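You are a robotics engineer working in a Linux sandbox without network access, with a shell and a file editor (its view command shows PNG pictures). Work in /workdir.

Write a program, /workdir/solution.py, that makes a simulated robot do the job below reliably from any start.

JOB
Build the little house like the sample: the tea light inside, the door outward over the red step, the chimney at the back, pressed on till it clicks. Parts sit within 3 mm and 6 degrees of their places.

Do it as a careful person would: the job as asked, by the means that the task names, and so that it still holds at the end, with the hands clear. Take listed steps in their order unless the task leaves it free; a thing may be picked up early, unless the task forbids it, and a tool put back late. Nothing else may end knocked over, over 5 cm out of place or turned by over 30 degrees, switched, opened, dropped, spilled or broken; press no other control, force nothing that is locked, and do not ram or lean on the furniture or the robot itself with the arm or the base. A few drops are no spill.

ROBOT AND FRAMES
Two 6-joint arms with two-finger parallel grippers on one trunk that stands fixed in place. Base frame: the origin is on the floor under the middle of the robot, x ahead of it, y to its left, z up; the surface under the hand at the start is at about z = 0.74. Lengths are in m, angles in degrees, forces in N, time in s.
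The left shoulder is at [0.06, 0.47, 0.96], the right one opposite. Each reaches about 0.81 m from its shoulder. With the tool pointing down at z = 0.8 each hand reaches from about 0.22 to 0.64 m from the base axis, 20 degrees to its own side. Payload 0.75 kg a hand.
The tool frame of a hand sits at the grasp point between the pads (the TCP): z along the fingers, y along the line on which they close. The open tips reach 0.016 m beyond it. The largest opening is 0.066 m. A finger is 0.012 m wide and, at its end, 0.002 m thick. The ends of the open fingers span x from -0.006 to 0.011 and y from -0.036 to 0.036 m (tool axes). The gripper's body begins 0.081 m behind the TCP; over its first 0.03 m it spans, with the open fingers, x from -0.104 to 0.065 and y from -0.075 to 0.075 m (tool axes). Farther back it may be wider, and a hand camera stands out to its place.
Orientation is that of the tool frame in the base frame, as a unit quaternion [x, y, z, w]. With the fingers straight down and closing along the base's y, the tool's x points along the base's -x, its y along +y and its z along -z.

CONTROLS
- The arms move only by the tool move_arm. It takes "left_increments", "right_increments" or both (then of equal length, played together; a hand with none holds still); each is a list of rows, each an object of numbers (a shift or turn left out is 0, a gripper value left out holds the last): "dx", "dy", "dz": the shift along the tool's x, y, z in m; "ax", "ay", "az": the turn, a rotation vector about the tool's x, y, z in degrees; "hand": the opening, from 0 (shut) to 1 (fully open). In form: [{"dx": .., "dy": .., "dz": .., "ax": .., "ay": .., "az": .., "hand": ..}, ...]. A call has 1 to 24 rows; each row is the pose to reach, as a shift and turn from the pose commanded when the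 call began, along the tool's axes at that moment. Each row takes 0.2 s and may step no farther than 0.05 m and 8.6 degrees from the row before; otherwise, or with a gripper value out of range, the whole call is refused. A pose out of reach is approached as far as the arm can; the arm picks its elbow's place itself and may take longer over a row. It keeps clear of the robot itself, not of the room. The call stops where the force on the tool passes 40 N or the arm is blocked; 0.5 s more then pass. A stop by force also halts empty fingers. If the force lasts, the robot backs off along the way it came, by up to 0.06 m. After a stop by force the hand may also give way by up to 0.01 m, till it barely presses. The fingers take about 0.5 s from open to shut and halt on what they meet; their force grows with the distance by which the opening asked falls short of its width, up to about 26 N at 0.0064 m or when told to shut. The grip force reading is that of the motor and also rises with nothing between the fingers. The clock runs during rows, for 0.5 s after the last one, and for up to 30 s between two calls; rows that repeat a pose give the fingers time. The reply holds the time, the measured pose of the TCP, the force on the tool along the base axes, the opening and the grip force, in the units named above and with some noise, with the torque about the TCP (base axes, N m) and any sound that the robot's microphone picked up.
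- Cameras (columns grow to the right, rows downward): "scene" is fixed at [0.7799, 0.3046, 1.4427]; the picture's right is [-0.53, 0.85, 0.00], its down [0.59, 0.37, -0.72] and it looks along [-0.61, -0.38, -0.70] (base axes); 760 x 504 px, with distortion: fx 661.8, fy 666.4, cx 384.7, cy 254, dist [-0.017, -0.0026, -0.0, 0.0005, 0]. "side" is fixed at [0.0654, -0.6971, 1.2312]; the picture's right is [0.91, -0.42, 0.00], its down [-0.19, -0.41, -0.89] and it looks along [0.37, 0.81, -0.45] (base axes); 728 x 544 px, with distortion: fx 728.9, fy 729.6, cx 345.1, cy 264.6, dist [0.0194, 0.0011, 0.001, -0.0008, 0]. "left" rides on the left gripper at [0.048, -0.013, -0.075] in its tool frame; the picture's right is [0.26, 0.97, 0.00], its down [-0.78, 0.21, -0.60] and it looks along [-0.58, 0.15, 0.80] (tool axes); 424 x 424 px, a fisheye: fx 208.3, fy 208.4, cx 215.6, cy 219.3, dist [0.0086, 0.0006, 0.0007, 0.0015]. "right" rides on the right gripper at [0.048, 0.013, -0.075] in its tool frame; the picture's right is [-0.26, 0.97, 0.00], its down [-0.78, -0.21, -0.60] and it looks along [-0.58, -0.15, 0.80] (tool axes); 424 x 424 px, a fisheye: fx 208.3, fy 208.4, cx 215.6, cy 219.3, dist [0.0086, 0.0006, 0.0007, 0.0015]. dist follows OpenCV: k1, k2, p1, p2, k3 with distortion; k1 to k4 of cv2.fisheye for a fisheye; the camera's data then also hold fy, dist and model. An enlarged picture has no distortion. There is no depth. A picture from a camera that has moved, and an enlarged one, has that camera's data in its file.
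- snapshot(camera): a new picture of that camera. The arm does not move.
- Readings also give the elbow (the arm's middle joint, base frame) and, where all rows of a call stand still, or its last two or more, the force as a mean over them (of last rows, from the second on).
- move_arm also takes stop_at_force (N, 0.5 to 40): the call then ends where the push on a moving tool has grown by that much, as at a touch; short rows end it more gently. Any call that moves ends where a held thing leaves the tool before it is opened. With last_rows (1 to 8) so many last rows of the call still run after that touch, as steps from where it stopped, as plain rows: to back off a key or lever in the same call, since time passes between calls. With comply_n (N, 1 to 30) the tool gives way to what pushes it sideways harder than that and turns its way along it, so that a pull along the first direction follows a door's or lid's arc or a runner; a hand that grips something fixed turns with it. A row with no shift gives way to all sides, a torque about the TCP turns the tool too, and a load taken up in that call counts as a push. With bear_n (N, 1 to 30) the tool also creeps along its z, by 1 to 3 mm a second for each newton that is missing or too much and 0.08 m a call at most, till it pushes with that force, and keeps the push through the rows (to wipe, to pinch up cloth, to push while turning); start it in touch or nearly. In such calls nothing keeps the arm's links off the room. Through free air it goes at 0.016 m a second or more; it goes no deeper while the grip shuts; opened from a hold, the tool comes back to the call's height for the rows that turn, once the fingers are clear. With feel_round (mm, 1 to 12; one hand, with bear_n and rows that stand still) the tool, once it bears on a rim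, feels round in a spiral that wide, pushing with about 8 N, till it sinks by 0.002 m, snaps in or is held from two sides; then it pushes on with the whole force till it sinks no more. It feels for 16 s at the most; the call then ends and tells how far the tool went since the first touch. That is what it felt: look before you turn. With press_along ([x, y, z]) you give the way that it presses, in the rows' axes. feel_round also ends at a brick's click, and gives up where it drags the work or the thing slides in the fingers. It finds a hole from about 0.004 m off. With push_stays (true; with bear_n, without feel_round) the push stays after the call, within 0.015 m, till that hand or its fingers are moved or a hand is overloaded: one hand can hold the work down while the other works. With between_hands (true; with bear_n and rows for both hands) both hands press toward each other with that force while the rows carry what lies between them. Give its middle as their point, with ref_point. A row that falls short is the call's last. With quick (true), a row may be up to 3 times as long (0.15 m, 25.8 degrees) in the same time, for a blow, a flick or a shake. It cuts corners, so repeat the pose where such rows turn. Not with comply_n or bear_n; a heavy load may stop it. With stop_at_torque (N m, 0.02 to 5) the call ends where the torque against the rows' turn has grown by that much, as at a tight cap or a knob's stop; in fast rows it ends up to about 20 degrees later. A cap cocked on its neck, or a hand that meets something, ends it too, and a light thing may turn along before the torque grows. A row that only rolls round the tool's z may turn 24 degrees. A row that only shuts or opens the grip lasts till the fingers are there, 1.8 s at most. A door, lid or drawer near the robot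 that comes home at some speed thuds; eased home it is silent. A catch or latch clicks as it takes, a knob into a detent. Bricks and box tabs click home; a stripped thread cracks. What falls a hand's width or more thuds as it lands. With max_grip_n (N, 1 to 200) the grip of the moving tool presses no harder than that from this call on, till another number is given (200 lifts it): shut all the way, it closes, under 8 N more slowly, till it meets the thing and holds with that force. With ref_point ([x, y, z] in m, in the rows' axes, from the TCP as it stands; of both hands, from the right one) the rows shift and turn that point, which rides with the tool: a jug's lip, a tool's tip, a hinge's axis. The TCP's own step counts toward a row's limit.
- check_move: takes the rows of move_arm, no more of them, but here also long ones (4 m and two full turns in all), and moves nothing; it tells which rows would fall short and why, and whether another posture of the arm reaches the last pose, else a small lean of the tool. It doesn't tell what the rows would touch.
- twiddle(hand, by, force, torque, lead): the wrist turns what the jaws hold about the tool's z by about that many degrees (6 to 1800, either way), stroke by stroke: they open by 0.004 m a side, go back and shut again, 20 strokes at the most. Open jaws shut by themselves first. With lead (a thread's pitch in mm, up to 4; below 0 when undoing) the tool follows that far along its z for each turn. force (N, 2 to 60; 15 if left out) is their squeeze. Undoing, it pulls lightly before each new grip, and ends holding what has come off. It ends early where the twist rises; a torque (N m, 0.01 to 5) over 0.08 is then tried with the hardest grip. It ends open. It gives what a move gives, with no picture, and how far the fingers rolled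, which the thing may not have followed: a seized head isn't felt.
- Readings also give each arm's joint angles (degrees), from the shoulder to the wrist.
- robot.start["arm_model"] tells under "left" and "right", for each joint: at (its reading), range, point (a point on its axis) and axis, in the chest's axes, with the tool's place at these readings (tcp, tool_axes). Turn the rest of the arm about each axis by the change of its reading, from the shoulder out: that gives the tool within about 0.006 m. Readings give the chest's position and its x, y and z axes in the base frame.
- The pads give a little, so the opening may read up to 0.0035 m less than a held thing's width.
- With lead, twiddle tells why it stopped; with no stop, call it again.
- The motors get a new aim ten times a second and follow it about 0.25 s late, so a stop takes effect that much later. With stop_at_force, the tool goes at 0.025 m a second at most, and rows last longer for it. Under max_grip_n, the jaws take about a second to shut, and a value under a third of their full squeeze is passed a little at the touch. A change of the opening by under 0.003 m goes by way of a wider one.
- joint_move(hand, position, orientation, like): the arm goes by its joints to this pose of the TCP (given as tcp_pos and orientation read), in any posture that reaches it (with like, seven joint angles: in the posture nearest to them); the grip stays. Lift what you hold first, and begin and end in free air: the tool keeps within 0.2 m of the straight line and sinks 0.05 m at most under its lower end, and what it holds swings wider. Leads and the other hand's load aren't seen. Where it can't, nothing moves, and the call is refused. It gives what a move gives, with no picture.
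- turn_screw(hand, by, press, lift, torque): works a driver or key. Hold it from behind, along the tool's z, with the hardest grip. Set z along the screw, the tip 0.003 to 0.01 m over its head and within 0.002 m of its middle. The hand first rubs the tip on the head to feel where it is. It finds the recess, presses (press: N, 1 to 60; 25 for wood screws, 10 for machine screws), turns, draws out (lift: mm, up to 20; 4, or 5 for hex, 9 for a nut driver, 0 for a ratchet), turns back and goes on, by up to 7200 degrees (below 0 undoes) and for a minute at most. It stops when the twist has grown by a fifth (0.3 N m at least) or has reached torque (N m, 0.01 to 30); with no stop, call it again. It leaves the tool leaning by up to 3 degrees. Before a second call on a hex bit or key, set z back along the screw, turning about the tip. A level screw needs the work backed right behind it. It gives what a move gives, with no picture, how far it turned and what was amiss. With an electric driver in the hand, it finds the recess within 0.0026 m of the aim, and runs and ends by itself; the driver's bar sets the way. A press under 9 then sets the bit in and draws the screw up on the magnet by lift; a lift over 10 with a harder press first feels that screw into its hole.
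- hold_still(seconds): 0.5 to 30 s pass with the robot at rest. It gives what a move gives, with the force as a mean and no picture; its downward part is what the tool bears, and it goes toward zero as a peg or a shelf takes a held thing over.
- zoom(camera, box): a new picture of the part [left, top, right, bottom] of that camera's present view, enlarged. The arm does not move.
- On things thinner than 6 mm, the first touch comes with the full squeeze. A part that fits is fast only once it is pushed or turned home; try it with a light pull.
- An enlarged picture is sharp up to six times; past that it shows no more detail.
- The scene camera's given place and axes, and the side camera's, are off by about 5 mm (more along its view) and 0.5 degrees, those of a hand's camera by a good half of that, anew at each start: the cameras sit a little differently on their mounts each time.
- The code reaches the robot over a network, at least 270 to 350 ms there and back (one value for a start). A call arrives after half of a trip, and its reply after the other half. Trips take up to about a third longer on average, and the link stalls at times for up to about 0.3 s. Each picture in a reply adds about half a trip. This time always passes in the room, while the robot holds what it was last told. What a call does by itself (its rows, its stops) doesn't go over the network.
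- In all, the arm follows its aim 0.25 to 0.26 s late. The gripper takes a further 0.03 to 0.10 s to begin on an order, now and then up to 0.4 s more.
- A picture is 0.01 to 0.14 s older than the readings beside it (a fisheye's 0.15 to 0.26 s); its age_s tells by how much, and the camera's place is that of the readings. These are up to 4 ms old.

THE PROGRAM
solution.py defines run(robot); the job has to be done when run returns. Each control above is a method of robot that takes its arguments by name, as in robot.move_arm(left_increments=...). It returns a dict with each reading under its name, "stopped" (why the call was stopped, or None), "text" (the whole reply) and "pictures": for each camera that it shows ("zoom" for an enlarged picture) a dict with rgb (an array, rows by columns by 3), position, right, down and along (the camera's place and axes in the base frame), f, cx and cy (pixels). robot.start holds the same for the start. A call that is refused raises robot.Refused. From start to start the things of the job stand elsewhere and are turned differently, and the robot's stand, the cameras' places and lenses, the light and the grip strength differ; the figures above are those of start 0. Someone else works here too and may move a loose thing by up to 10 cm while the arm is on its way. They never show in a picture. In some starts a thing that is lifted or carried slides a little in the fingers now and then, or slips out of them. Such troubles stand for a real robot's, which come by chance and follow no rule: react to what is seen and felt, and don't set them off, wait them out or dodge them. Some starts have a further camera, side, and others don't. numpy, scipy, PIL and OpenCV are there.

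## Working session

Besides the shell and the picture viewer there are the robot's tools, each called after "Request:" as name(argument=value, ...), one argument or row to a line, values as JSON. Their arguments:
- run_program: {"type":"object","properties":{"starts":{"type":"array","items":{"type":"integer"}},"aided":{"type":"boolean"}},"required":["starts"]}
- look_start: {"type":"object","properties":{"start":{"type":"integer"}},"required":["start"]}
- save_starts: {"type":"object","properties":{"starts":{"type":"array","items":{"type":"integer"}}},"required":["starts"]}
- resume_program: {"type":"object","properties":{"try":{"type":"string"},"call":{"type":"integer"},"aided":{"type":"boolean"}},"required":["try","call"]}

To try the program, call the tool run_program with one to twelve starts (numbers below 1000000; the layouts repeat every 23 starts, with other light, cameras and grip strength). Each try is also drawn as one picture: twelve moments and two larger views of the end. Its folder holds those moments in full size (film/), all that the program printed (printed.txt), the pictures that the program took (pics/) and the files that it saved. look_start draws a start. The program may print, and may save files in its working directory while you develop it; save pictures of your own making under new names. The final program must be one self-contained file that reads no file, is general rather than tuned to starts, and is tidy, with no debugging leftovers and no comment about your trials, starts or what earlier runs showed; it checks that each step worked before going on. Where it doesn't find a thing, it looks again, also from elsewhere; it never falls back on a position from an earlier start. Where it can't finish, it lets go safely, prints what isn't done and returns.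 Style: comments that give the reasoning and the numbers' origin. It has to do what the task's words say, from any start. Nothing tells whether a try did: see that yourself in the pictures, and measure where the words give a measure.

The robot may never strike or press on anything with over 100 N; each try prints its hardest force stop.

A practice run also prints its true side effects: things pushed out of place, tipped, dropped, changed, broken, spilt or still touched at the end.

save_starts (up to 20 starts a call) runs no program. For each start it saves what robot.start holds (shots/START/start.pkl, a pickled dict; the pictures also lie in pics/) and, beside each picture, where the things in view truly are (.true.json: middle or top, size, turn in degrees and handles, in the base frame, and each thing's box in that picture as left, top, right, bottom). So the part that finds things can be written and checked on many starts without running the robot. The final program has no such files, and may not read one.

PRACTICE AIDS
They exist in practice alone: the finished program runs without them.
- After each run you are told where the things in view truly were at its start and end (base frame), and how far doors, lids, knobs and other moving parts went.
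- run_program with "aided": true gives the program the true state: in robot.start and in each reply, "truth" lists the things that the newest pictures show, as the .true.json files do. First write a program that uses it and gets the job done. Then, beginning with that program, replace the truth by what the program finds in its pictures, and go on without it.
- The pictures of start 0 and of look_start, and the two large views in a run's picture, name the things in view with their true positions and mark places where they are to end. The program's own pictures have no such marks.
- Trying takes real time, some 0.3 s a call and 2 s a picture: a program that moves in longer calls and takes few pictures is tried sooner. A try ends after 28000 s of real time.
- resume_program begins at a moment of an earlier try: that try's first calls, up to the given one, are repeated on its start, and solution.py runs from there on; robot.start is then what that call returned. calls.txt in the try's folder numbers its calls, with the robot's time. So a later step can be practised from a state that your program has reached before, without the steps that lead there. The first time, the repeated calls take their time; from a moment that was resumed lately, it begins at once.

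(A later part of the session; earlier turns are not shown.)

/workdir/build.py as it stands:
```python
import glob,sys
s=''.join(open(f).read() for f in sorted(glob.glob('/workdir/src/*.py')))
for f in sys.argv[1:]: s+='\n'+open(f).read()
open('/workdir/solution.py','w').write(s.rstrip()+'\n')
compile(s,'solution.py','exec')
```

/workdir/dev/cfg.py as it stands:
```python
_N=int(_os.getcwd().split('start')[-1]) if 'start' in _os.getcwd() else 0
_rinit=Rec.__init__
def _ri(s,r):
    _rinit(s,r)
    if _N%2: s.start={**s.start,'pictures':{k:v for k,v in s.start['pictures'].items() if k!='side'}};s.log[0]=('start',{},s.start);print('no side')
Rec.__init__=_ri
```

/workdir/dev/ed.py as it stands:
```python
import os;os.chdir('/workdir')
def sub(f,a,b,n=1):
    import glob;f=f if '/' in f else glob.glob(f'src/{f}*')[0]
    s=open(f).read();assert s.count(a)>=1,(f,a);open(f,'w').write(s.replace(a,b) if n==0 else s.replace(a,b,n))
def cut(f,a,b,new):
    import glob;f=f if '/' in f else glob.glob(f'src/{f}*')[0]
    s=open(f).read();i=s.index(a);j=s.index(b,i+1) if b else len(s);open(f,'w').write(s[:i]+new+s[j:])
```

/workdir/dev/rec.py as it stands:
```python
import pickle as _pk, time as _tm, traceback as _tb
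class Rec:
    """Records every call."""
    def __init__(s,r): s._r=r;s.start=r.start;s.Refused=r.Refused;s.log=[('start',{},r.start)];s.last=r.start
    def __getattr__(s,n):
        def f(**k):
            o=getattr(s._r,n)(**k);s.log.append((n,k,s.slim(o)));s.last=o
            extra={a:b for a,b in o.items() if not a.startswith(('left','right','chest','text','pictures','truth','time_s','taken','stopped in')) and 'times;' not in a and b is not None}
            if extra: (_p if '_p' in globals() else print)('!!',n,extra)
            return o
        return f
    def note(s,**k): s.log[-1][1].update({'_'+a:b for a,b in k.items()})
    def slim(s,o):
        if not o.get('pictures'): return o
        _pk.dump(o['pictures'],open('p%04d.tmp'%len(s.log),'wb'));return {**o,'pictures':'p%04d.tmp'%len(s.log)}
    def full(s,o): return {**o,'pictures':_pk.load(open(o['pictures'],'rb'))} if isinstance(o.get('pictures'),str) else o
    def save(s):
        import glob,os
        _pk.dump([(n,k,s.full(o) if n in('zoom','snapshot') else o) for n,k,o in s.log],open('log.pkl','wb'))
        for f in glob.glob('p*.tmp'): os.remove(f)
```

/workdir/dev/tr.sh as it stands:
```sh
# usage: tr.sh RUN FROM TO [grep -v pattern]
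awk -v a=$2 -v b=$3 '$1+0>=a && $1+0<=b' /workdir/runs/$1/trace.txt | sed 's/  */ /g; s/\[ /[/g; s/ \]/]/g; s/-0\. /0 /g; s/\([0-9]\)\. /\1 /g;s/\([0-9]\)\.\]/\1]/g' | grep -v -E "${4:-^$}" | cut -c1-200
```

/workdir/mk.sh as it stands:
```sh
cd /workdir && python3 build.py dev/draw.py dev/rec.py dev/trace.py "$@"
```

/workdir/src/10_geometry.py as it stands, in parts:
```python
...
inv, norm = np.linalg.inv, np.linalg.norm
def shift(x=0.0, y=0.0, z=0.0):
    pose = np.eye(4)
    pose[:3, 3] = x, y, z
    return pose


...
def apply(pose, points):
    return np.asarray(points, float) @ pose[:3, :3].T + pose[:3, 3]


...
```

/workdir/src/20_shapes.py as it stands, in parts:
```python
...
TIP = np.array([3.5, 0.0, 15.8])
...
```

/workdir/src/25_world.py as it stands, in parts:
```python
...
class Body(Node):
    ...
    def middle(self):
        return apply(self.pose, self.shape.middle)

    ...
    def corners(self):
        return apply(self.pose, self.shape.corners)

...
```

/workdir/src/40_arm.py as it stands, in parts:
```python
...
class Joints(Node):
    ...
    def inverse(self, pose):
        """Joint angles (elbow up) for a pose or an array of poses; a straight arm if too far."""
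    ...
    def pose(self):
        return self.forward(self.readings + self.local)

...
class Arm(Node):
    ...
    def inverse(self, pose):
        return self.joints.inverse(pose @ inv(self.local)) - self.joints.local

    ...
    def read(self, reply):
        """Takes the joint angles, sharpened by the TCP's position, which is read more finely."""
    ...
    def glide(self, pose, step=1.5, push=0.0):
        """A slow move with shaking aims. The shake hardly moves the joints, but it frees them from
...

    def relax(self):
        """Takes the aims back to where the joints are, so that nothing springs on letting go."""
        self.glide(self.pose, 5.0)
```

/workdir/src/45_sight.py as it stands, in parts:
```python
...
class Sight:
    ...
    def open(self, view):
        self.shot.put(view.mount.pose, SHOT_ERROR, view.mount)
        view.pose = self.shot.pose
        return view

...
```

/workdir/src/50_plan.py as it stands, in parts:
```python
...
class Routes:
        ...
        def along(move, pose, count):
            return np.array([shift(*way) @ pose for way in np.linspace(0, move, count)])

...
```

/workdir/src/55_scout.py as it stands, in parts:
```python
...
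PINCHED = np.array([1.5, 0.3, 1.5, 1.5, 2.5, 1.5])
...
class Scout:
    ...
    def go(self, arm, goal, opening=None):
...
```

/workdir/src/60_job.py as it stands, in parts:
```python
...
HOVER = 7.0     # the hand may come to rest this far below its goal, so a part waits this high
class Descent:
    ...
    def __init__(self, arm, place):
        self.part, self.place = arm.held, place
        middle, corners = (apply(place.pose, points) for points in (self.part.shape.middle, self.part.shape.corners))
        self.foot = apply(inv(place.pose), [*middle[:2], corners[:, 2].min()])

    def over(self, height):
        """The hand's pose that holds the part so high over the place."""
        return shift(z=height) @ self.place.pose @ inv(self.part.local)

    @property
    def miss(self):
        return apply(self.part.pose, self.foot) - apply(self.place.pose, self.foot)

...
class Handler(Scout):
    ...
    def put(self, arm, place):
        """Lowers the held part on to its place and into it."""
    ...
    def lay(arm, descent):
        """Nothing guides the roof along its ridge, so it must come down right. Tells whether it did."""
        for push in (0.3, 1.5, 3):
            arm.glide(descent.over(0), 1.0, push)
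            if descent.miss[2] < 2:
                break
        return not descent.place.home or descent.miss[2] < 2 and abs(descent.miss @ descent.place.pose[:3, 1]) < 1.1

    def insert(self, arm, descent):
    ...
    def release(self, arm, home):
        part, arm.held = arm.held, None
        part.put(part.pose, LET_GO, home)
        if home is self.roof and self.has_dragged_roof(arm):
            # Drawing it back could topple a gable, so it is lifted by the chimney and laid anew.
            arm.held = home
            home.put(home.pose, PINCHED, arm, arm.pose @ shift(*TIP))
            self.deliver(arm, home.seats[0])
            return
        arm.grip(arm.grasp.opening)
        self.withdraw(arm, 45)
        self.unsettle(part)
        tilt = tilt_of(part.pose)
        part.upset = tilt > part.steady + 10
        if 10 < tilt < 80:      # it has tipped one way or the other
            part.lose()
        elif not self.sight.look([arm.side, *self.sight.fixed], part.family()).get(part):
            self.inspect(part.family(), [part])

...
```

```bash
cd /workdir && cat > /tmp/e.py <<'EOF'
exec(open('/workdir/dev/ed.py').read())
sub('60','''        self.foot = apply(inv(place.pose), [*middle[:2], corners[:, 2].min()])

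    def over(self, height):
        """The hand's pose that holds the part so high over the place."""
        return shift(z=height) @ self.place.pose @ inv(self.part.local)
''','''        self.foot = apply(inv(place.pose), [*middle[:2], corners[:, 2].min()])
        self.allowance = 0.0    # along the place's y, against a drift of the arm on the way down

    def over(self, height):
        """The hand's pose that holds the part so high over the place."""
        return shift(z=height) @ self.place.pose @ shift(y=self.allowance) @ inv(self.part.local)
''')
sub('60','''        return not descent.place.home or descent.miss[2] < 2 and abs(descent.miss @ descent.place.pose[:3, 1]) < 1.1
''','''        drift = descent.miss @ descent.place.pose[:3, 1]
        if not descent.place.home or descent.miss[2] < 2 and abs(drift) < 1.1:
            return True
        descent.allowance -= np.clip(drift, -2, 2) / 2      # only some of it recurs
        arm.rise(HOVER)
        return False
''')
sub('60','''            home.put(home.pose, PINCHED, arm, arm.pose @ shift(*TIP))
''','''            home.put(home.pose, PINCHED, arm, arm.pose @ shift(*TIP))
            arm.rise(HOVER)
''')
sub('40','''    def relax(self):
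        """Takes the aims back to where the joints are, so that nothing springs on letting go."""
        self.glide(self.pose, 5.0)
''','''    def relax(self):
        """Takes the aims back to where the joints are, so that nothing springs on letting go."""
        self.glide(self.pose, 5.0)

    def rise(self, height):
        """Goes straight up from where the hand is, so that what it holds drags nothing along."""
        self.goal = self.inverse(self.pose)
        self.glide(shift(z=height) @ self.pose)
''')
EOF
python3 /tmp/e.py && grep -n "LIFT\b" src/*.py | head -3; python3 build.py && python3 dev/lint.py | grep -v "undefined top"; cat dev/trace.py; sh dev/tr.sh 033_start125 375 420 | head -70
```

```text
src/50_plan.py:5:LIFT = 20.0     # a grasp must stay within reach this far up and back, to go in and out straight
src/50_plan.py:110:            margin = arm.margin(np.array([tools, shift(z=LIFT) @ tools, tools @ shift(z=-LIFT)])).min(0)
src/50_plan.py:440:        shoulder = (inv(poses) @ (*arm.joints.shoulder - LIFT * UP, 1))[..., None, :3]
# development wrapper: logs what the program does into trace.txt and overlays into oNNN.jpg
import os as _os
_run=run;_T={'depth':0,'fits':[],'out':None,'truth':{}}
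def _p(*a):
    r=_T['robot'];print('%4d %4.0f'%(len(r.log)-1,_T.get('t',0)),'  '*_T['depth'],*a,file=_T['out'],flush=True)
def _nm(x): return getattr(x,'name',None) or getattr(x,'side',None) or ('G(lean %.0f hd %.0f tip %s w%.0f)'%(180-tilt_of(x.pose),wrap(yaw_of(x.pose)+180),apply(x.pose,TIP).round(),x.width) if isinstance(x,Grasp) else 'P(%s %s)'%(_nm(x.home),x.pose[:3,3].round()) if isinstance(x,Place) else x.round(1) if isinstance(x,np.ndarray) and x.ndim==1 else ','.join(b.name for b in x) if type(x) is list and x and isinstance(x[0],Body) else '')
def _off(p): return min((to_six(inv(q.pose)@p.pose) for q in p.seats),key=norm).round(1)
def _step(cls,n):
    f=getattr(cls,n)
    def g(s,*a,**k):
        _T['b']=s;_p(n.upper(),*[_nm(x) for x in a]);_T['depth']+=1;p=a[0].held if n=='deliver' else None
        try: r=f(s,*a,**k)
        except Trouble as e:
            if not getattr(e,'told',0): e.told=1;_p('TROUBLE',e);print('@%d'%(len(_T['robot'].log)-1),end=' ')
            raise
        finally: _T['depth']-=1
        if n=='deliver': _p('=>',p.name,_off(p))
        if n=='measure_house': _p('=>',*[_off(p) for p in s.parts if p.parent])
        if n=='survey': _p('cal',*[(x.side[0],x.joints.local) for x in s.arms])
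        if n=='slide_base': _p('=>',site_of(s.base))
        if n in('hunt','find'):
            for p in (a if n=='hunt' else a[0] if len(a[0])<4 else []): _p('=>',p.name,p.middle.round(1),'tilt %.0f yaw %.0f'%(tilt_of(p.pose),yaw_of(p.pose)),_truth(p))
        return r
    setattr(cls,n,g)
def _truth(p):
    for n,k,o in _T['robot'].log[::-1][:12]:
        t=[(np.array(t['centre'])*1000,t['tilt'],t['yaw']) for t in o.get('truth',[]) if p.name in t['name']]
        if t: return 'TRUE %s tilt %s yaw %s'%min(t,key=lambda t:norm(t[0]-p.middle))
    return ''
for _n in 'survey find hunt hunt_at inspect take pick put press release deliver slide_base recover find_door measure_house resume set_down advance leave drag'.split():
    if hasattr(Builder,_n): _step(Builder,_n)
def _wrap(cls,n,after):
    f=getattr(cls,n)
    def g(s,*a,**k):
        r=f(s,*a,**k);after(s,r,*a,**k);return r
    setattr(cls,n,g)
def _glide(s,r,pose,*a,**k):
    pt=s.held.local[:3,3] if s.held else TIP
    _p('glide',(apply(s.pose,pt)-apply(pose,pt)).round(1),'push %g'%(a[1] if len(a)>1 else k.get('push',0)),'w %.1f'%s.width,'z %.1f'%(apply(pose,pt)[2]-740))
_wrap(Arm,'glide',_glide)
_wrap(Arm,'read',lambda s,r,reply:_T.update(t=reply['time_s']))
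_fi=Fit.__init__
def _fit(s,view,bodies,*a,**k):
    b=bodies[0];r0=inv(view.pose)@b.pose;_fi(s,view,bodies,*a,**k);s.moved=to_six(inv(r0)@inv(view.pose)@b.pose);_T['fits'].append(s)
Fit.__init__=_fit
def _save(view,fits,t): cv2.imwrite('o%03d.jpg'%view.call,draw(view,fits,1.5,'%d '%view.call+t)[...,::-1],[1,92])
_om=Sight.match
def _match(s,views,*groups,**k):
    def gen():
        for view in filter(None,views):
            _T['fits']=[];yield view
            fits=_T['fits'];_T['fits']=[]
            t=['%s%s %.2f/%d %s'%(f.play.bodies[0].name,'+'*(len(f.play.bodies)>1),share(f.found),len(f.found),f.moved.round(1) if len(fits)<3 else '') for f in fits]
            _p('see',view.cam+('*' if view.lens else ''),' | '.join(t));_save(view,fits,'\n'.join(x.split('[')[0] for x in t))
    r=_om(s,gen(),*groups,**k);miss=[b.name for b in r if not r[b] and b.name!='tea light']
    if miss: _p('see MISS',*miss)
    return r
Sight.match=_match
_otl=Sight.try_leanings
def _tl(s,view,body,found):
    n=len(_T['fits']);t=tilt_of(body.pose);r=_otl(s,view,body,found);del _T['fits'][n:]
    if r is not found: _p('LEAN',body.name,'%.2f/%d t%.1f -> %.2f/%d t%.1f'%(share(found),len(found),t,share(r),len(r),tilt_of(body.pose)),_truth(body))
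    return r
Sight.try_leanings=_tl
_wrap(Verdicts,'agree',lambda s,r,body,e:r or _p('DISAGREE',body.name,'%.2f/%d'%(np.mean(s.found[body]),len(s.found[body])),'t%.1f'%tilt_of(body.pose),_truth(body)))
def _try(s,r,views,body,*a,**k):
    fits=_T['fits'];_T['fits']=[];n=len(views);sets=[fits[i:i+n] for i in range(0,len(fits),n)];sc=[share(np.concatenate([f.found for f in x])) for x in sets]
    _p('try',views[0].cam,body.name,'%.2f'%r,to_six(body.pose).round(),np.round(sc,2) if n>1 else '',[v.call for v in views] if n>1 else '')
    for v,f in zip(views,sets[int(np.argmax(sc))]): _save(v,[f],body.name)
_wrap(Sight,'try_poses',_try)
def _pic(s,r,cam,*a,**k):
    if r: r.call=len(_T['robot'].log)-1;r.cam=cam
_wrap(Sight,'picture',_pic)
_SHAPES=[BASE,HOLDER,HOUSE,SIDE_WALL,DOOR_GABLE,WINDOW_GABLE,ROOF,CHIMNEY,TEA_LIGHT,PALM,LIMB,*FINGERS,TRUNK]
_lp=likely_poses
def likely_poses(views,shape,centre,reach,count):
    t0=_tm.time();r=_lp(views,shape,centre,reach,count);log=_T['robot'].log
    _p('likely',apply(r[0],shape.middle).round(),'tilt %.0f'%tilt_of(r[0]),'%.0fs'%(_tm.time()-t0),[v.call for v in views])
    if shape in _SHAPES and all(o.shape in _SHAPES for v in views for o in v.others):
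        _pk.dump(dict(shape=_SHAPES.index(shape),centre=centre,reach=reach,views=[(_T['robot'].full(log[v.call][2]),v.mount.pose,[(_SHAPES.index(o.shape),o.pose) for o in v.others]) for v in views]),open('hunt%03d.pkl'%(len(log)-1),'wb'))
    return r
def run(robot):
    _T['robot']=robot=Rec(robot);_T['out']=open('trace.txt','w')
    try: _run(robot)
    except Exception: _p(_tb.format_exc());print(_tb.format_exc()[-400:])
    finally: robot.save()
 375 916 see right base+ 0.78/253 [0.2 0.3 0 0 0 0.1] | chimney 1.00/48 [0.1 0 0 0 0 0] 
 376 916 see scene base+ 0.83/232 [0.4 -0.6 0 0 0 0] | chimney 0.43/33 [0.1 0 -0.2 -0.1 0.4 -0.1] MISS chimney
 378 924 glide [0.1 -0.5 -2.2] push 2 w 16.8 z 152.3
 379 924 see right base+ 0.77/220 [0.2 -0.1 -0.1 0 0 -0.1] | chimney 0.94/49 [0.2 0.1 -0.1 -0.1 0.1 0.1] 
 380 924 see scene base+ 0.78/213 [0.1 -0.5 0.1 0 0 -0] | chimney 0.54/38 [0 0 -0.2 -0.2 0.4 -0] MISS chimney
 380 924 PRESS right 
 381 924 !! move_arm {'heard': 'snap'}
 382 933 glide [-0.5 -0.3 0.3] push 2.5 w 16.7 z 142.3
 382 933 RELEASE right roof
 383 933 see right base+ 0.84/302 [0.2 -0.3 0.1 0.1 -0.1 0] 
 384 933 see scene base+ 0.86/676 | side wall 0.80/40 | side wall 0.74/30 | side wall 0.79/48 | side wall 0.68/28 | side wall 0.70/42 
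 384 933 DELIVER right P(base [424 -50 818])
 384 933 PUT right P(base [424 -50 818])
 385 933 see right base+ 0.00/0 [0 0 0 0 0 0] | roof+ 0.84/315 [0 0.2 0 0.1 0 0] 
 386 933 see scene base+ 0.89/210 | side wall 0.73/29 | side wall 0.48/20 | side wall 0.54/36 | side wall 0.53/22 | side wall 0.59/32 | roof+ 0.84/271 
 387 941 glide [-0.2 -0.3 0.6] push 0 w 16.7 z 85.0
 388 941 see right base+ 0.00/0 [0 0 0 0 0 -0] | roof+ 0.83/310 [0.4 1.3 -0.5 0.9 -0.2 0.2] 
 389 941 see scene base+ 0.80/234 | door gable 0.66/24 | door gable 0.12/50 | door gable 0.01/40 | door gable 0.13/44 | door gable 0.04/96 | window gable 0.22/33 | window gable 0.84/50 | window gable 
 391 950 glide [1.5 1 0.8] push 0.3 w 16.7 z 78.0
 392 954 glide [-0.3 -0.6 -0.6] push 0 w 16.7 z 85.0
 393 954 see right base+ 0.00/0 [0 0 0 0 0 0] | roof+ 0.83/311 [-0.3 1.2 -0.4 0.8 0.2 0.1] 
 394 954 see scene base+ 0.90/220 | door gable 0.67/28 | door gable 0.17/48 | door gable 0.01/35 | door gable 0.22/45 | door gable 0.05/97 | roof+ 0.84/285 
 395 962 glide [1.9 0.7 1] push 0.3 w 16.6 z 78.0
 396 966 glide [-0.1 -0.8 -5.8] push 0 w 16.6 z 85.0
 397 969 glide [0.8 0.7 3.8] push 0 w 16.6 z 85.0
 398 973 glide [-1.4 -0.5 -1] push 0 w 16.6 z 85.0
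 399 976 glide [0.1 0.7 3.2] push 0 w 16.6 z 85.0
 400 976 see right base+ 0.00/0 [0 0 0 0 0 -0] | roof+ 0.84/314 [-0.1 1.5 -0.4 1 0 0.1] 
 401 976 see scene base+ 0.70/229 | door gable 0.60/30 | door gable 0.20/56 | door gable 0.01/42 | door gable 0.25/50 | door gable 0.05/104 | window gable 1.00/55 | window gable 0.93/55 | window gable
 403 986 glide [1.9 0.9 0.7] push 0.3 w 16.6 z 78.0
 404 990 glide [-1.6 -2.5 -1.7] push 0 w 16.6 z 85.0
 405 993 glide [0.5 1.4 2.4] push 0 w 16.6 z 85.0
 406 997 glide [-0.2 0.2 -0] push 0 w 16.6 z 85.0
 407 997 see right base+ 0.00/0 [0 0 0 0 0 -0] | roof+ 0.83/328 [0.2 1.7 -0.4 1.1 -0.1 0.2] 
 408 997 see scene base+ 0.89/220 | door gable 0.65/27 | door gable 0.16/48 | door gable 0.01/46 | door gable 0.17/46 | door gable 0.05/102 | roof+ 0.84/284 
 410 1006 glide [2.8 1.4 1] push 0.3 w 16.5 z 78.0
 411 1010 glide [0.2 0.3 1] push 0 w 16.5 z 85.0
 412 1010 see right base+ 0.00/0 [0 0 0 0 0 0] | roof+ 0.83/337 [-0.3 1.1 -0.2 0.6 0.2 0.1] 
 413 1010 see scene base+ 0.90/225 | door gable 0.62/29 | door gable 0.34/46 | door gable 0.08/57 | door gable 0.16/46 | door gable 0.06/100 | roof+ 0.84/288 
 415 1019 glide [2.3 2.1 1] push 0.3 w 16.4 z 78.0
 415 1019 TROUBLE the roof does not go in
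 415 1019 RECOVER
 416 1024 glide [0.6 1.5 -0.6] push 0 w 16.4 z 98.0
 417 1024 see scene* sample 0.84/385 | holder 1.00/233 | base+ 0.82/189 
 417 1024 RESUME right 
 417 1024 DELIVER right P(base [424 -50 818])
 417 1024 PUT right P(base [424 -50 818])
 418 1024 see right base+ 0.00/0 [0 0 0 0 0 -0] | roof+ 0.83/332 [-0.3 0.2 0.2 0.1 0.2 0.1] 
 419 1024 see scene base+ 0.88/312 | door gable 0.59/36 | door gable 0.22/71 | door gable 0.13/70 | door gable 0.27/67 | door gable 0.06/113 | roof+ 0.76/287 
```

```bash
cd /workdir && cp -r src old/src_v10 && sh mk.sh dev/cfg.py && python3 -c "import ast;ast.parse(open('solution.py').read())"; df -h /workdir | tail -1
```

```text
/dev/vda        252G   34G   48G  42% /
```

Request:
run_program(
  starts=[134,135,136,137,138,139,140,141,142,143,144,145],
  aided=true,
)

```text
start 134: the program ran to its end; ended at 880 s after 416 calls; force stops 0; side effects: none; picture: runs/034_start134/film.png
truly, at the start (base frame, m): house base middle [0.475, -0.066, 0.754], turned -74.0 degrees; battery tea light middle [0.304, 0.021, 0.758], turned -55.0 degrees; door gable middle [0.345, 0.147, 0.801], turned 4.0 degrees; window gable middle [0.339, 0.223, 0.801], turned 4.0 degrees; side wall middle [0.342, 0.185, 0.782], turned 4.0 degrees; side wall middle [0.347, 0.11, 0.782], turned 4.0 degrees; house roof middle [0.293, -0.142, 0.777], turned -27.0 degrees; chimney middle [0.304, -0.039, 0.752], turned 87.0 degrees; parts holder middle [0.343, 0.166, 0.748], turned -86.0 degrees; sample card middle [0.299, -0.315, 0.752], turned -90.0 degrees; finished house middle [0.421, -0.333, 0.823], turned -89.0 degrees; blue rag middle [0.589, 0.216, 0.743], its own corners [[0.507, 0.286, 0.743], [0.519,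 0.139, 0.743], [0.665, 0.147, 0.746], [0.654, 0.294, 0.743]], 100% lying open
truly, at the end (base frame, m): house base middle [0.384, 0.005, 0.754], turned -85.0 degrees; battery tea light middle [0.384, 0.004, 0.776], turned -49.0 degrees; door gable middle [0.352, 0.002, 0.811], turned -85.0 degrees; window gable middle [0.416, 0.007, 0.811], turned -85.0 degrees; side wall middle [0.381, 0.04, 0.792], turned 5.0 degrees; side wall middle [0.387, -0.03, 0.792], turned 5.0 degrees; house roof middle [0.384, 0.005, 0.855], turned -85.0 degrees; chimney middle [0.412, 0.007, 0.894], turned 34.0 degrees; finished house middle [0.421, -0.333, 0.823], turned -89.0 degrees; sample card middle [0.299, -0.315, 0.752], turned -90.0 degrees; staff middle [0.425, -0.537, 0.817], turned -90.0 degrees; hat bobble middle [0.28, -0.55, 0.749], turned -90.0 degrees; toy drum middle [0.34, -0.55, 0.752], turned -90.0 degrees; nutcracker arm middle [0.425, -0.585, 0.78], turned -90.0 degrees; parts holder middle [0.425, -0.585, 0.754], turned -90.0 degrees; parts holder middle [0.341, 0.168, 0.748], turned -86.0 degrees
The house is built.

start 135: the program ran to its end; ended at 1377 s after 583 calls; force stops 0; side effects: none; picture: runs/034_start135/film.png
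truly, at the start (base frame, m): house base middle [0.591, -0.12, 0.754], turned -96.0 degrees; battery tea light middle [0.449, -0.065, 0.758], turned 6.0 degrees; door gable middle [0.474, 0.043, 0.801], turned -1.0 degrees; window gable middle [0.475, 0.119, 0.801], turned -1.0 degrees; side wall middle [0.474, 0.081, 0.782], turned -1.0 degrees; side wall middle [0.474, 0.005, 0.782], turned -1.0 degrees; house roof middle [0.555, -0.283, 0.777], turned -166.0 degrees; chimney middle [0.446, -0.206, 0.752], turned -20.0 degrees; sample card middle [0.449, -0.415, 0.752], turned -90.0 degrees; finished house middle [0.569, -0.441, 0.823], turned -92.0 degrees; parts holder middle [0.474, 0.062, 0.748], turned -91.0 degrees
truly, at the end (base frame, m): house base middle [0.444, -0.115, 0.754], turned -17.0 degrees; battery tea light middle [0.444, -0.114, 0.776], turned 83.0 degrees; door gable middle [0.435, -0.146, 0.811], turned -18.0 degrees; window gable middle [0.454, -0.085, 0.811], turned -17.0 degrees; side wall middle [0.411, -0.104, 0.792], turned -107.0 degrees; side wall middle [0.477, -0.125, 0.792], turned 73.0 degrees; house roof middle [0.444, -0.115, 0.855], turned -17.0 degrees; chimney middle [0.453, -0.088, 0.894], turned -39.0 degrees; sample card middle [0.449, -0.415, 0.752], turned -90.0 degrees; finished house middle [0.569, -0.441, 0.823], turned -92.0 degrees; hat bobble middle [0.43, -0.65, 0.749], turned -90.0 degrees; staff middle [0.575, -0.637, 0.817], turned -90.0 degrees; toy drum middle [0.49, -0.65, 0.752], turned -90.0 degrees
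no side
@47 Trouble: the tea light is not where it was.
The house is built.

start 136: the program ran to its end; ended at 734 s after 349 calls; force stops 0; side effects: none; picture: runs/034_start136/film.png
truly, at the start (base frame, m): house base middle [0.507, -0.23, 0.754], turned -88.0 degrees; battery tea light middle [0.376, -0.129, 0.758], turned -139.0 degrees; door gable middle [0.377, 0.04, 0.801], turned 25.0 degrees; window gable middle [0.345, 0.109, 0.801], turned 25.0 degrees; side wall middle [0.361, 0.074, 0.782], turned 25.0 degrees; side wall middle [0.393, 0.005, 0.782], turned 25.0 degrees; house roof middle [0.369, -0.288, 0.777], turned -84.0 degrees; chimney middle [0.388, -0.188, 0.752], turned 36.0 degrees; parts holder middle [0.369, 0.057, 0.748], turned -65.0 degrees; finished house middle [0.488, -0.431, 0.823], turned -83.0 degrees; sample card middle [0.349, -0.415, 0.752], turned -90.0 degrees; staff middle [0.475, -0.637, 0.817], turned -90.0 degrees; blue rag middle [0.639, 0.116, 0.743], its own corners [[0.557, 0.186, 0.743], [0.569, 0.039, 0.743], [0.715, 0.047, 0.746], [0.704, 0.194, 0.743]], 100% lying open; toy drum middle [0.39, -0.65, 0.752], turned -90.0 degrees; hat bobble middle [0.33, -0.65, 0.749], turned -90.0 degrees
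truly, at the end (base frame, m): house base middle [0.507, -0.23, 0.754], turned -88.0 degrees; battery tea light middle [0.506, -0.23, 0.776], turned -167.0 degrees; door gable middle [0.473, -0.231, 0.811], turned -88.0 degrees; window gable middle [0.538, -0.229, 0.811], turned 92.0 degrees; side wall middle [0.505, -0.195, 0.792], turned 2.0 degrees; side wall middle [0.508, -0.265, 0.792], turned 2.0 degrees; house roof middle [0.505, -0.23, 0.856], turned -89.0 degrees; chimney middle [0.533, -0.229, 0.894], turned 38.0 degrees; sample card middle [0.349, -0.415, 0.752], turned -90.0 degrees; finished house middle [0.488, -0.431, 0.823], turned -83.0 degrees; staff middle [0.475, -0.637, 0.817], turned -90.0 degrees; hat bobble middle [0.33, -0.65, 0.749], turned -90.0 degrees; toy drum middle [0.39, -0.65, 0.752], turned -90.0 degrees
The house is built.

start 137: the program ran to its end; ended at 956 s after 404 calls; force stops 0; side effects: none; picture: runs/034_start137/film.png
truly, at the start (base frame, m): house base middle [0.453, -0.096, 0.754], turned 4.0 degrees; battery tea light middle [0.312, -0.146, 0.758], turned -77.0 degrees; door gable middle [0.386, 0.04, 0.801], turned -11.0 degrees; window gable middle [0.4, 0.114, 0.801], turned -11.0 degrees; side wall middle [0.393, 0.077, 0.782], turned -11.0 degrees; side wall middle [0.378, 0.002, 0.782], turned -11.0 degrees; house roof middle [0.466, -0.25, 0.777], turned -37.0 degrees; chimney middle [0.371, -0.274, 0.752], turned 162.0 degrees; sample card middle [0.349, -0.415, 0.752], turned -90.0 degrees; parts holder middle [0.389, 0.058, 0.748], turned -101.0 degrees; finished house middle [0.515, -0.416, 0.823], turned -123.0 degrees
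truly, at the end (base frame, m): house base middle [0.429, -0.103, 0.754], turned -7.0 degrees; battery tea light middle [0.429, -0.103, 0.776], turned -117.0 degrees; door gable middle [0.425, -0.135, 0.811], turned -7.0 degrees; window gable middle [0.434, -0.07, 0.811], turned -8.0 degrees; side wall middle [0.395, -0.099, 0.792], turned -97.0 degrees; side wall middle [0.464, -0.108, 0.792], turned 83.0 degrees; house roof middle [0.429, -0.102, 0.856], turned -8.0 degrees; chimney middle [0.433, -0.075, 0.894], turned -158.0 degrees; sample card middle [0.349, -0.415, 0.752], turned -90.0 degrees; finished house middle [0.515, -0.416, 0.823], turned -123.0 degrees; staff middle [0.475, -0.637, 0.817], turned -90.0 degrees; hat bobble middle [0.33, -0.65, 0.749], turned -90.0 degrees; toy drum middle [0.39, -0.65, 0.752], turned -90.0 degrees; nutcracker arm middle [0.475, -0.685, 0.78], turned -90.0 degrees; nutcracker body middle [0.365, -0.75, 0.778], turned -100.0 degrees; parts holder middle [0.475, -0.685, 0.754], turned -90.0 degrees
no side
@315 Trouble: the chimney does not sit in the fingers as it did.
@321 Trouble: the chimney does not sit in the fingers as it did.
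The house is built.

start 138: the program ran to its end; ended at 1007 s after 448 calls; force stops 0; side effects: none; picture: runs/034_start138/film.png
truly, at the start (base frame, m): house base middle [0.469, -0.101, 0.754], turned 99.0 degrees; battery tea light middle [0.388, 0.056, 0.758], turned -8.0 degrees; door gable middle [0.429, 0.167, 0.801], turned 29.0 degrees; window gable middle [0.391, 0.233, 0.801], turned 29.0 degrees; side wall middle [0.41, 0.2, 0.782], turned 29.0 degrees; side wall middle [0.447, 0.134, 0.782], turned 29.0 degrees; house roof middle [0.323, -0.121, 0.777], turned -86.0 degrees; chimney middle [0.363, -0.01, 0.752], turned -73.0 degrees; parts holder middle [0.419, 0.183, 0.748], turned -61.0 degrees; finished house middle [0.425, -0.259, 0.823], turned -92.0 degrees; sample card middle [0.299, -0.265, 0.752], turned -90.0 degrees; blue rag middle [0.589, 0.266, 0.743], its own corners [[0.507, 0.336, 0.743], [0.519, 0.189, 0.743], [0.665, 0.197, 0.746], [0.654, 0.344, 0.743]], 100% lying open; staff middle [0.425, -0.487, 0.817], turned -90.0 degrees; toy drum middle [0.34, -0.5, 0.752], turned -90.0 degrees
truly, at the end (base frame, m): house base middle [0.448, -0.009, 0.754], turned 88.0 degrees; battery tea light middle [0.449, -0.009, 0.776], turned -40.0 degrees; door gable middle [0.48, -0.01, 0.811], turned 88.0 degrees; window gable middle [0.416, -0.008, 0.811], turned -92.0 degrees; side wall middle [0.447, -0.044, 0.792], turned -2.0 degrees; side wall middle [0.449, 0.026, 0.792], turned -2.0 degrees; house roof middle [0.449, -0.009, 0.855], turned 88.0 degrees; chimney middle [0.421, -0.008, 0.894], turned -8.0 degrees; staff middle [0.425, -0.487, 0.817], turned -90.0 degrees; hat bobble middle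 [0.28, -0.5, 0.749], turned -90.0 degrees; toy drum middle [0.34, -0.5, 0.752], turned -90.0 degrees; nutcracker arm middle [0.425, -0.535, 0.78], turned -90.0 degrees; nutcracker body middle [0.315, -0.6, 0.778], turned -100.0 degrees; nutcracker arm middle [0.425, -0.583, 0.78], turned -90.0 degrees; sample card middle [0.299, -0.265, 0.752], turned -90.0 degrees; finished house middle [0.425, -0.259, 0.823], turned -92.0 degrees
The house is built.

start 139: the program ran to its end; ended at 775 s after 352 calls; force stops 0; side effects: none; picture: runs/034_start139/film.png
truly, at the start (base frame, m): house base middle [0.433, -0.13, 0.754], turned -144.0 degrees; battery tea light middle [0.309, -0.027, 0.758], turned -67.0 degrees; door gable middle [0.414, 0.034, 0.801], turned -17.0 degrees; window gable middle [0.436, 0.107, 0.801], turned -17.0 degrees; side wall middle [0.425, 0.07, 0.782], turned -17.0 degrees; side wall middle [0.403, -0.003, 0.782], turned -17.0 degrees; house roof middle [0.372, -0.276, 0.777], turned -91.0 degrees; chimney middle [0.252, -0.127, 0.752], turned 35.0 degrees; parts holder middle [0.419, 0.052, 0.748], turned -107.0 degrees; sample card middle [0.299, -0.415, 0.752], turned -90.0 degrees; finished house middle [0.447, -0.451, 0.823], turned -125.0 degrees; blue rag middle [0.589, 0.116, 0.743], its own corners [[0.507, 0.186, 0.743], [0.519, 0.039, 0.743], [0.665, 0.047, 0.746], [0.654, 0.194, 0.743]], 100% lying open
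truly, at the end (base frame, m): house base middle [0.376, -0.127, 0.754], turned -95.0 degrees; battery tea light middle [0.377, -0.126, 0.776], turned -45.0 degrees; door gable middle [0.345, -0.124, 0.811], turned -95.0 degrees; window gable middle [0.409, -0.129, 0.811], turned -95.0 degrees; side wall middle [0.38, -0.092, 0.792], turned -6.0 degrees; side wall middle [0.373, -0.162, 0.792], turned -5.0 degrees; house roof middle [0.377, -0.127, 0.856], turned -95.0 degrees; chimney middle [0.405, -0.129, 0.894], turned -87.0 degrees; sample card middle [0.299, -0.415, 0.752], turned -90.0 degrees; finished house middle [0.447, -0.451, 0.823], turned -125.0 degrees; staff middle [0.425, -0.637, 0.817], turned -90.0 degrees; toy drum middle [0.34, -0.65, 0.752], turned -90.0 degrees; hat bobble middle [0.28, -0.65, 0.749], turned -90.0 degrees
no side
The house is built.

start 140: the program ran to its end; ended at 987 s after 456 calls; force stops 0; side effects: none; picture: runs/034_start140/film.png
truly, at the start (base frame, m): house base middle [0.573, -0.121, 0.754], turned 37.0 degrees; battery tea light middle [0.391, -0.101, 0.758], turned 87.0 degrees; door gable middle [0.493, 0.085, 0.801], turned -18.0 degrees; window gable middle [0.517, 0.158, 0.801], turned -18.0 degrees; side wall middle [0.505, 0.122, 0.782], turned -18.0 degrees; side wall middle [0.481, 0.049, 0.782], turned -18.0 degrees; house roof middle [0.423, -0.2, 0.777], turned -96.0 degrees; chimney middle [0.415, -0.051, 0.752], turned 65.0 degrees; parts holder middle [0.499, 0.103, 0.748], turned -108.0 degrees; sample card middle [0.399, -0.365, 0.752], turned -90.0 degrees; finished house middle [0.523, -0.408, 0.823], turned -74.0 degrees; blue rag middle [0.689, 0.166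, 0.743], its own corners [[0.607, 0.236, 0.743], [0.619, 0.089, 0.743], [0.765, 0.097, 0.746], [0.754, 0.244, 0.743]], 100% lying open
truly, at the end (base frame, m): house base middle [0.422, -0.039, 0.754], turned -14.0 degrees; battery tea light middle [0.422, -0.04, 0.776], turned 43.0 degrees; door gable middle [0.413, -0.07, 0.811], turned -15.0 degrees; window gable middle [0.429, -0.008, 0.811], turned -15.0 degrees; side wall middle [0.388, -0.031, 0.792], turned -104.0 degrees; side wall middle [0.455, -0.048, 0.792], turned -104.0 degrees; house roof middle [0.422, -0.038, 0.856], turned -14.0 degrees; chimney middle [0.428, -0.011, 0.894], turned 49.0 degrees; sample card middle [0.399, -0.365, 0.752], turned -90.0 degrees; finished house middle [0.523, -0.408, 0.823], turned -74.0 degrees; staff middle [0.525, -0.587, 0.817], turned -90.0 degrees; hat bobble middle [0.38, -0.6, 0.749], turned -90.0 degrees; toy drum middle [0.44, -0.6, 0.752], turned -90.0 degrees; nutcracker body middle [0.415, -0.7, 0.778], turned -100.0 degrees; nutcracker arm middle [0.525, -0.635, 0.78], turned -90.0 degrees; parts holder middle [0.525, -0.635, 0.754], turned -90.0 degrees
The house is built.

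start 141: the program ran to its end; ended at 824 s after 345 calls; force stops 0; side effects: none; picture: runs/034_start141/film.png
truly, at the start (base frame, m): house base middle [0.471, -0.022, 0.754], turned 30.0 degrees; battery tea light middle [0.297, 0.159, 0.758], turned -121.0 degrees; door gable middle [0.416, 0.165, 0.801], turned 10.0 degrees; window gable middle [0.403, 0.24, 0.801], turned 10.0 degrees; side wall middle [0.41, 0.202, 0.782], turned 10.0 degrees; side wall middle [0.423, 0.127, 0.782], turned 10.0 degrees; house roof middle [0.308, -0.085, 0.777], turned -86.0 degrees; chimney middle [0.329, 0.09, 0.752], turned -14.0 degrees; finished house middle [0.429, -0.276, 0.823], turned -99.0 degrees; sample card middle [0.299, -0.265, 0.752], turned -90.0 degrees; parts holder middle [0.413, 0.184, 0.748], turned -80.0 degrees; blue rag middle [0.589, 0.266, 0.743], its own corners [[0.507, 0.336, 0.743], [0.519, 0.189, 0.743], [0.665, 0.197, 0.746], [0.654, 0.344, 0.743]], 100% lying open; staff middle [0.425, -0.487, 0.817], turned -90.0 degrees; toy drum middle [0.34, -0.5, 0.752], turned -90.0 degrees; hat bobble middle [0.28, -0.5, 0.749], turned -90.0 degrees
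truly, at the end (base frame, m): house base middle [0.437, 0.003, 0.754], turned 8.0 degrees; battery tea light middle [0.437, 0.003, 0.776], turned 67.0 degrees; door gable middle [0.442, -0.029, 0.811], turned 9.0 degrees; window gable middle [0.432, 0.035, 0.811], turned 9.0 degrees; side wall middle [0.403, -0.002, 0.792], turned -82.0 degrees; side wall middle [0.472, 0.009, 0.792], turned -82.0 degrees; house roof middle [0.437, 0.004, 0.856], turned 8.0 degrees; chimney middle [0.433, 0.031, 0.894], turned 26.0 degrees; staff middle [0.425, -0.487, 0.817], turned -90.0 degrees; hat bobble middle [0.28, -0.5, 0.749], turned -90.0 degrees; toy drum middle [0.34, -0.5, 0.752], turned -90.0 degrees; nutcracker arm middle [0.425, -0.535, 0.78], turned -90.0 degrees; nutcracker body middle [0.315, -0.6, 0.778], turned -100.0 degrees; finished house middle [0.429, -0.276, 0.823], turned -99.0 degrees; nutcracker arm middle [0.425, -0.583, 0.78], turned -90.0 degrees; sample card middle [0.299, -0.265, 0.752], turned -90.0 degrees
no side
The house is built.

start 142: the program ran to its end; ended at 733 s after 353 calls; force stops 0; side effects: none; picture: runs/034_start142/film.png
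truly, at the start (base frame, m): house base middle [0.47, -0.212, 0.754], turned -5.0 degrees; battery tea light middle [0.362, -0.121, 0.758], turned -97.0 degrees; door gable middle [0.301, 0.03, 0.801], turned -4.0 degrees; window gable middle [0.307, 0.106, 0.801], turned -4.0 degrees; side wall middle [0.304, 0.068, 0.782], turned -4.0 degrees; side wall middle [0.298, -0.008, 0.782], turned -4.0 degrees; house roof middle [0.323, -0.253, 0.777], turned -89.0 degrees; chimney middle [0.243, -0.204, 0.752], turned 133.0 degrees; finished house middle [0.43, -0.435, 0.823], turned -121.0 degrees; parts holder middle [0.303, 0.049, 0.748], turned -94.0 degrees; sample card middle [0.299, -0.415, 0.752], turned -90.0 degrees; staff middle [0.425, -0.637, 0.817], turned -90.0 degrees; decoupage glue lid middle [0.583, -0.652, 0.832], turned -110.0 degrees; nutcracker arm middle [0.425, -0.685, 0.78], turned -90.0 degrees; toy drum middle [0.34, -0.65, 0.752], turned -90.0 degrees; decoupage glue jar middle [0.583, -0.652, 0.788], turned -110.0 degrees
truly, at the end (base frame, m): house base middle [0.436, -0.091, 0.754], turned -15.0 degrees; battery tea light middle [0.437, -0.091, 0.776], turned -138.0 degrees; door gable middle [0.428, -0.123, 0.811], turned -15.0 degrees; window gable middle [0.445, -0.06, 0.811], turned -16.0 degrees; side wall middle [0.403, -0.082, 0.792], turned 75.0 degrees; side wall middle [0.47, -0.101, 0.792], turned 75.0 degrees; house roof middle [0.436, -0.092, 0.856], turned -15.0 degrees; chimney middle [0.444, -0.064, 0.894], turned -5.0 degrees; sample card middle [0.299, -0.415, 0.752], turned -90.0 degrees; finished house middle [0.43, -0.435, 0.823], turned -121.0 degrees; staff middle [0.425, -0.637, 0.817], turned -90.0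 degrees; hat bobble middle [0.28, -0.65, 0.749], turned -90.0 degrees; toy drum middle [0.34, -0.65, 0.752], turned -90.0 degrees
The house is built.

start 143: the program ran to its end; ended at 803 s after 354 calls; force stops 0; side effects: none; picture: runs/034_start143/film.png
truly, at the start (base frame, m): house base middle [0.471, -0.036, 0.754], turned 15.0 degrees; battery tea light middle [0.326, -0.063, 0.758], turned 139.0 degrees; door gable middle [0.371, 0.138, 0.801], turned -7.0 degrees; window gable middle [0.38, 0.214, 0.801], turned -7.0 degrees; side wall middle [0.376, 0.176, 0.782], turned -7.0 degrees; side wall middle [0.366, 0.101, 0.782], turned -7.0 degrees; house roof middle [0.441, -0.176, 0.777], turned -83.0 degrees; chimney middle [0.231, 0.012, 0.752], turned 12.0 degrees; parts holder middle [0.373, 0.157, 0.748], turned -97.0 degrees; blue rag middle [0.589, 0.216, 0.743], its own corners [[0.507, 0.286, 0.743], [0.519, 0.139, 0.743], [0.665, 0.147, 0.746], [0.654, 0.294, 0.743]], 100% lying open; sample card middle [0.299, -0.315, 0.752], turned -90.0 degrees; finished house middle [0.449, -0.341, 0.823], turned -85.0 degrees
truly, at the end (base frame, m): house base middle [0.39, -0.003, 0.754], turned 3.0 degrees; battery tea light middle [0.39, -0.003, 0.776], turned 114.0 degrees; door gable middle [0.392, -0.035, 0.811], turned 4.0 degrees; window gable middle [0.389, 0.029, 0.811], turned 3.0 degrees; side wall middle [0.355, -0.005, 0.792], turned -87.0 degrees; side wall middle [0.425, -0.001, 0.792], turned -87.0 degrees; house roof middle [0.39, -0.004, 0.856], turned 3.0 degrees; chimney middle [0.389, 0.024, 0.894], turned 133.0 degrees; staff middle [0.425, -0.537, 0.817], turned -90.0 degrees; sample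 card middle [0.299, -0.315, 0.752], turned -90.0 degrees; finished house middle [0.449, -0.341, 0.823], turned -85.0 degrees; hat bobble middle [0.28, -0.55, 0.749], turned -90.0 degrees; toy drum middle [0.34, -0.55, 0.752], turned -90.0 degrees; nutcracker arm middle [0.425, -0.585, 0.78], turned -90.0 degrees; nutcracker body middle [0.315, -0.65, 0.778], turned -100.0 degrees; parts holder middle [0.425, -0.585, 0.754], turned -90.0 degrees
no side
The house is built.

start 144: the program ran to its end; ended at 802 s after 382 calls; force stops 0; side effects: none; picture: runs/034_start144/film.png
truly, at the start (base frame, m): house base middle [0.467, -0.264, 0.754], turned -115.0 degrees; battery tea light middle [0.369, -0.127, 0.758], turned -102.0 degrees; door gable middle [0.355, -0.005, 0.801], turned -7.0 degrees; window gable middle [0.365, 0.071, 0.801], turned -7.0 degrees; side wall middle [0.36, 0.033, 0.782], turned -7.0 degrees; side wall middle [0.35, -0.042, 0.782], turned -7.0 degrees; house roof middle [0.313, -0.347, 0.777], turned -93.0 degrees; chimney middle [0.293, -0.147, 0.752], turned 177.0 degrees; parts holder middle [0.358, 0.014, 0.748], turned -97.0 degrees; finished house middle [0.457, -0.504, 0.823], turned -70.0 degrees; sample card middle [0.299, -0.465, 0.752], turned -90.0 degrees; staff middle [0.425, -0.687, 0.817], turned -90.0 degrees; decoupage glue lid middle [0.583, -0.702, 0.832], turned -110.0 degrees; blue rag middle [0.589, 0.066, 0.743], its own corners [[0.507, 0.136, 0.743], [0.519, -0.011, 0.743], [0.665, -0.003, 0.746], [0.654, 0.144, 0.743]], 100% lying open; toy drum middle [0.34, -0.7, 0.752], turned -90.0 degrees; nutcracker arm middle [0.425, -0.735, 0.78], turned -90.0 degrees
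truly, at the end (base frame, m): house base middle [0.467, -0.264, 0.754], turned -115.0 degrees; battery tea light middle [0.467, -0.263, 0.776], turned -97.0 degrees; door gable middle [0.438, -0.25, 0.811], turned -115.0 degrees; window gable middle [0.496, -0.277, 0.811], turned 66.0 degrees; side wall middle [0.481, -0.231, 0.792], turned -25.0 degrees; side wall middle [0.452, -0.295, 0.792], turned -25.0 degrees; house roof middle [0.466, -0.263, 0.856], turned -115.0 degrees; chimney middle [0.492, -0.275, 0.894], turned -178.0 degrees; sample card middle [0.299, -0.465, 0.752], turned -90.0 degrees; finished house middle [0.457, -0.504, 0.823], turned -70.0 degrees; staff middle [0.425, -0.687, 0.817], turned -90.0 degrees; hat bobble middle [0.28, -0.7, 0.749], turned -90.0 degrees; toy drum middle [0.34, -0.7, 0.752], turned -90.0 degrees; nutcracker arm middle [0.425, -0.735, 0.78], turned -90.0 degrees
@48 Trouble: the tea light is not where it was.
The house is built.

start 145: the program ran to its end; ended at 774 s after 334 calls; force stops 0; side effects: none; picture: runs/034_start145/film.png
truly, at the start (base frame, m): house base middle [0.487, -0.021, 0.754], turned -86.0 degrees; battery tea light middle [0.355, 0.001, 0.758], turned -109.0 degrees; door gable middle [0.363, 0.142, 0.801], turned -7.0 degrees; window gable middle [0.373, 0.218, 0.801], turned -7.0 degrees; side wall middle [0.368, 0.18, 0.782], turned -7.0 degrees; side wall middle [0.358, 0.105, 0.782], turned -7.0 degrees; house roof middle [0.417, -0.164, 0.777], turned -176.0 degrees; chimney middle [0.306, -0.035, 0.752], turned -2.0 degrees; parts holder middle [0.366, 0.161, 0.748], turned -97.0 degrees; sample card middle [0.349, -0.315, 0.752], turned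 -90.0 degrees; finished house middle [0.52, -0.331, 0.823], turned -69.0 degrees; blue rag middle [0.639, 0.216, 0.743], its own corners [[0.557, 0.286, 0.743], [0.569, 0.139, 0.743], [0.715, 0.147, 0.746], [0.704, 0.294, 0.743]], 100% lying open
truly, at the end (base frame, m): house base middle [0.406, -0.019, 0.754], turned -87.0 degrees; battery tea light middle [0.406, -0.019, 0.776], turned -135.0 degrees; door gable middle [0.374, -0.021, 0.811], turned -87.0 degrees; window gable middle [0.438, -0.018, 0.811], turned -87.0 degrees; side wall middle [0.404, 0.016, 0.792], turned 3.0 degrees; side wall middle [0.408, -0.054, 0.792], turned 3.0 degrees; house roof middle [0.406, -0.019, 0.856], turned -87.0 degrees; chimney middle [0.434, -0.018, 0.894], turned 4.0 degrees; staff middle [0.475, -0.537, 0.817], turned -90.0 degrees; sample card middle [0.349, -0.315, 0.752], turned -90.0 degrees; hat bobble middle [0.33, -0.55, 0.749], turned -90.0 degrees; toy drum middle [0.39, -0.55, 0.752], turned -90.0 degrees; finished house middle [0.52, -0.331, 0.823], turned -69.0 degrees; nutcracker arm middle [0.475, -0.585, 0.78], turned -90.0 degrees; nutcracker body middle [0.365, -0.65, 0.778], turned -100.0 degrees; parts holder middle [0.475, -0.585, 0.754], turned -90.0 degrees
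no side
The house is built.
```

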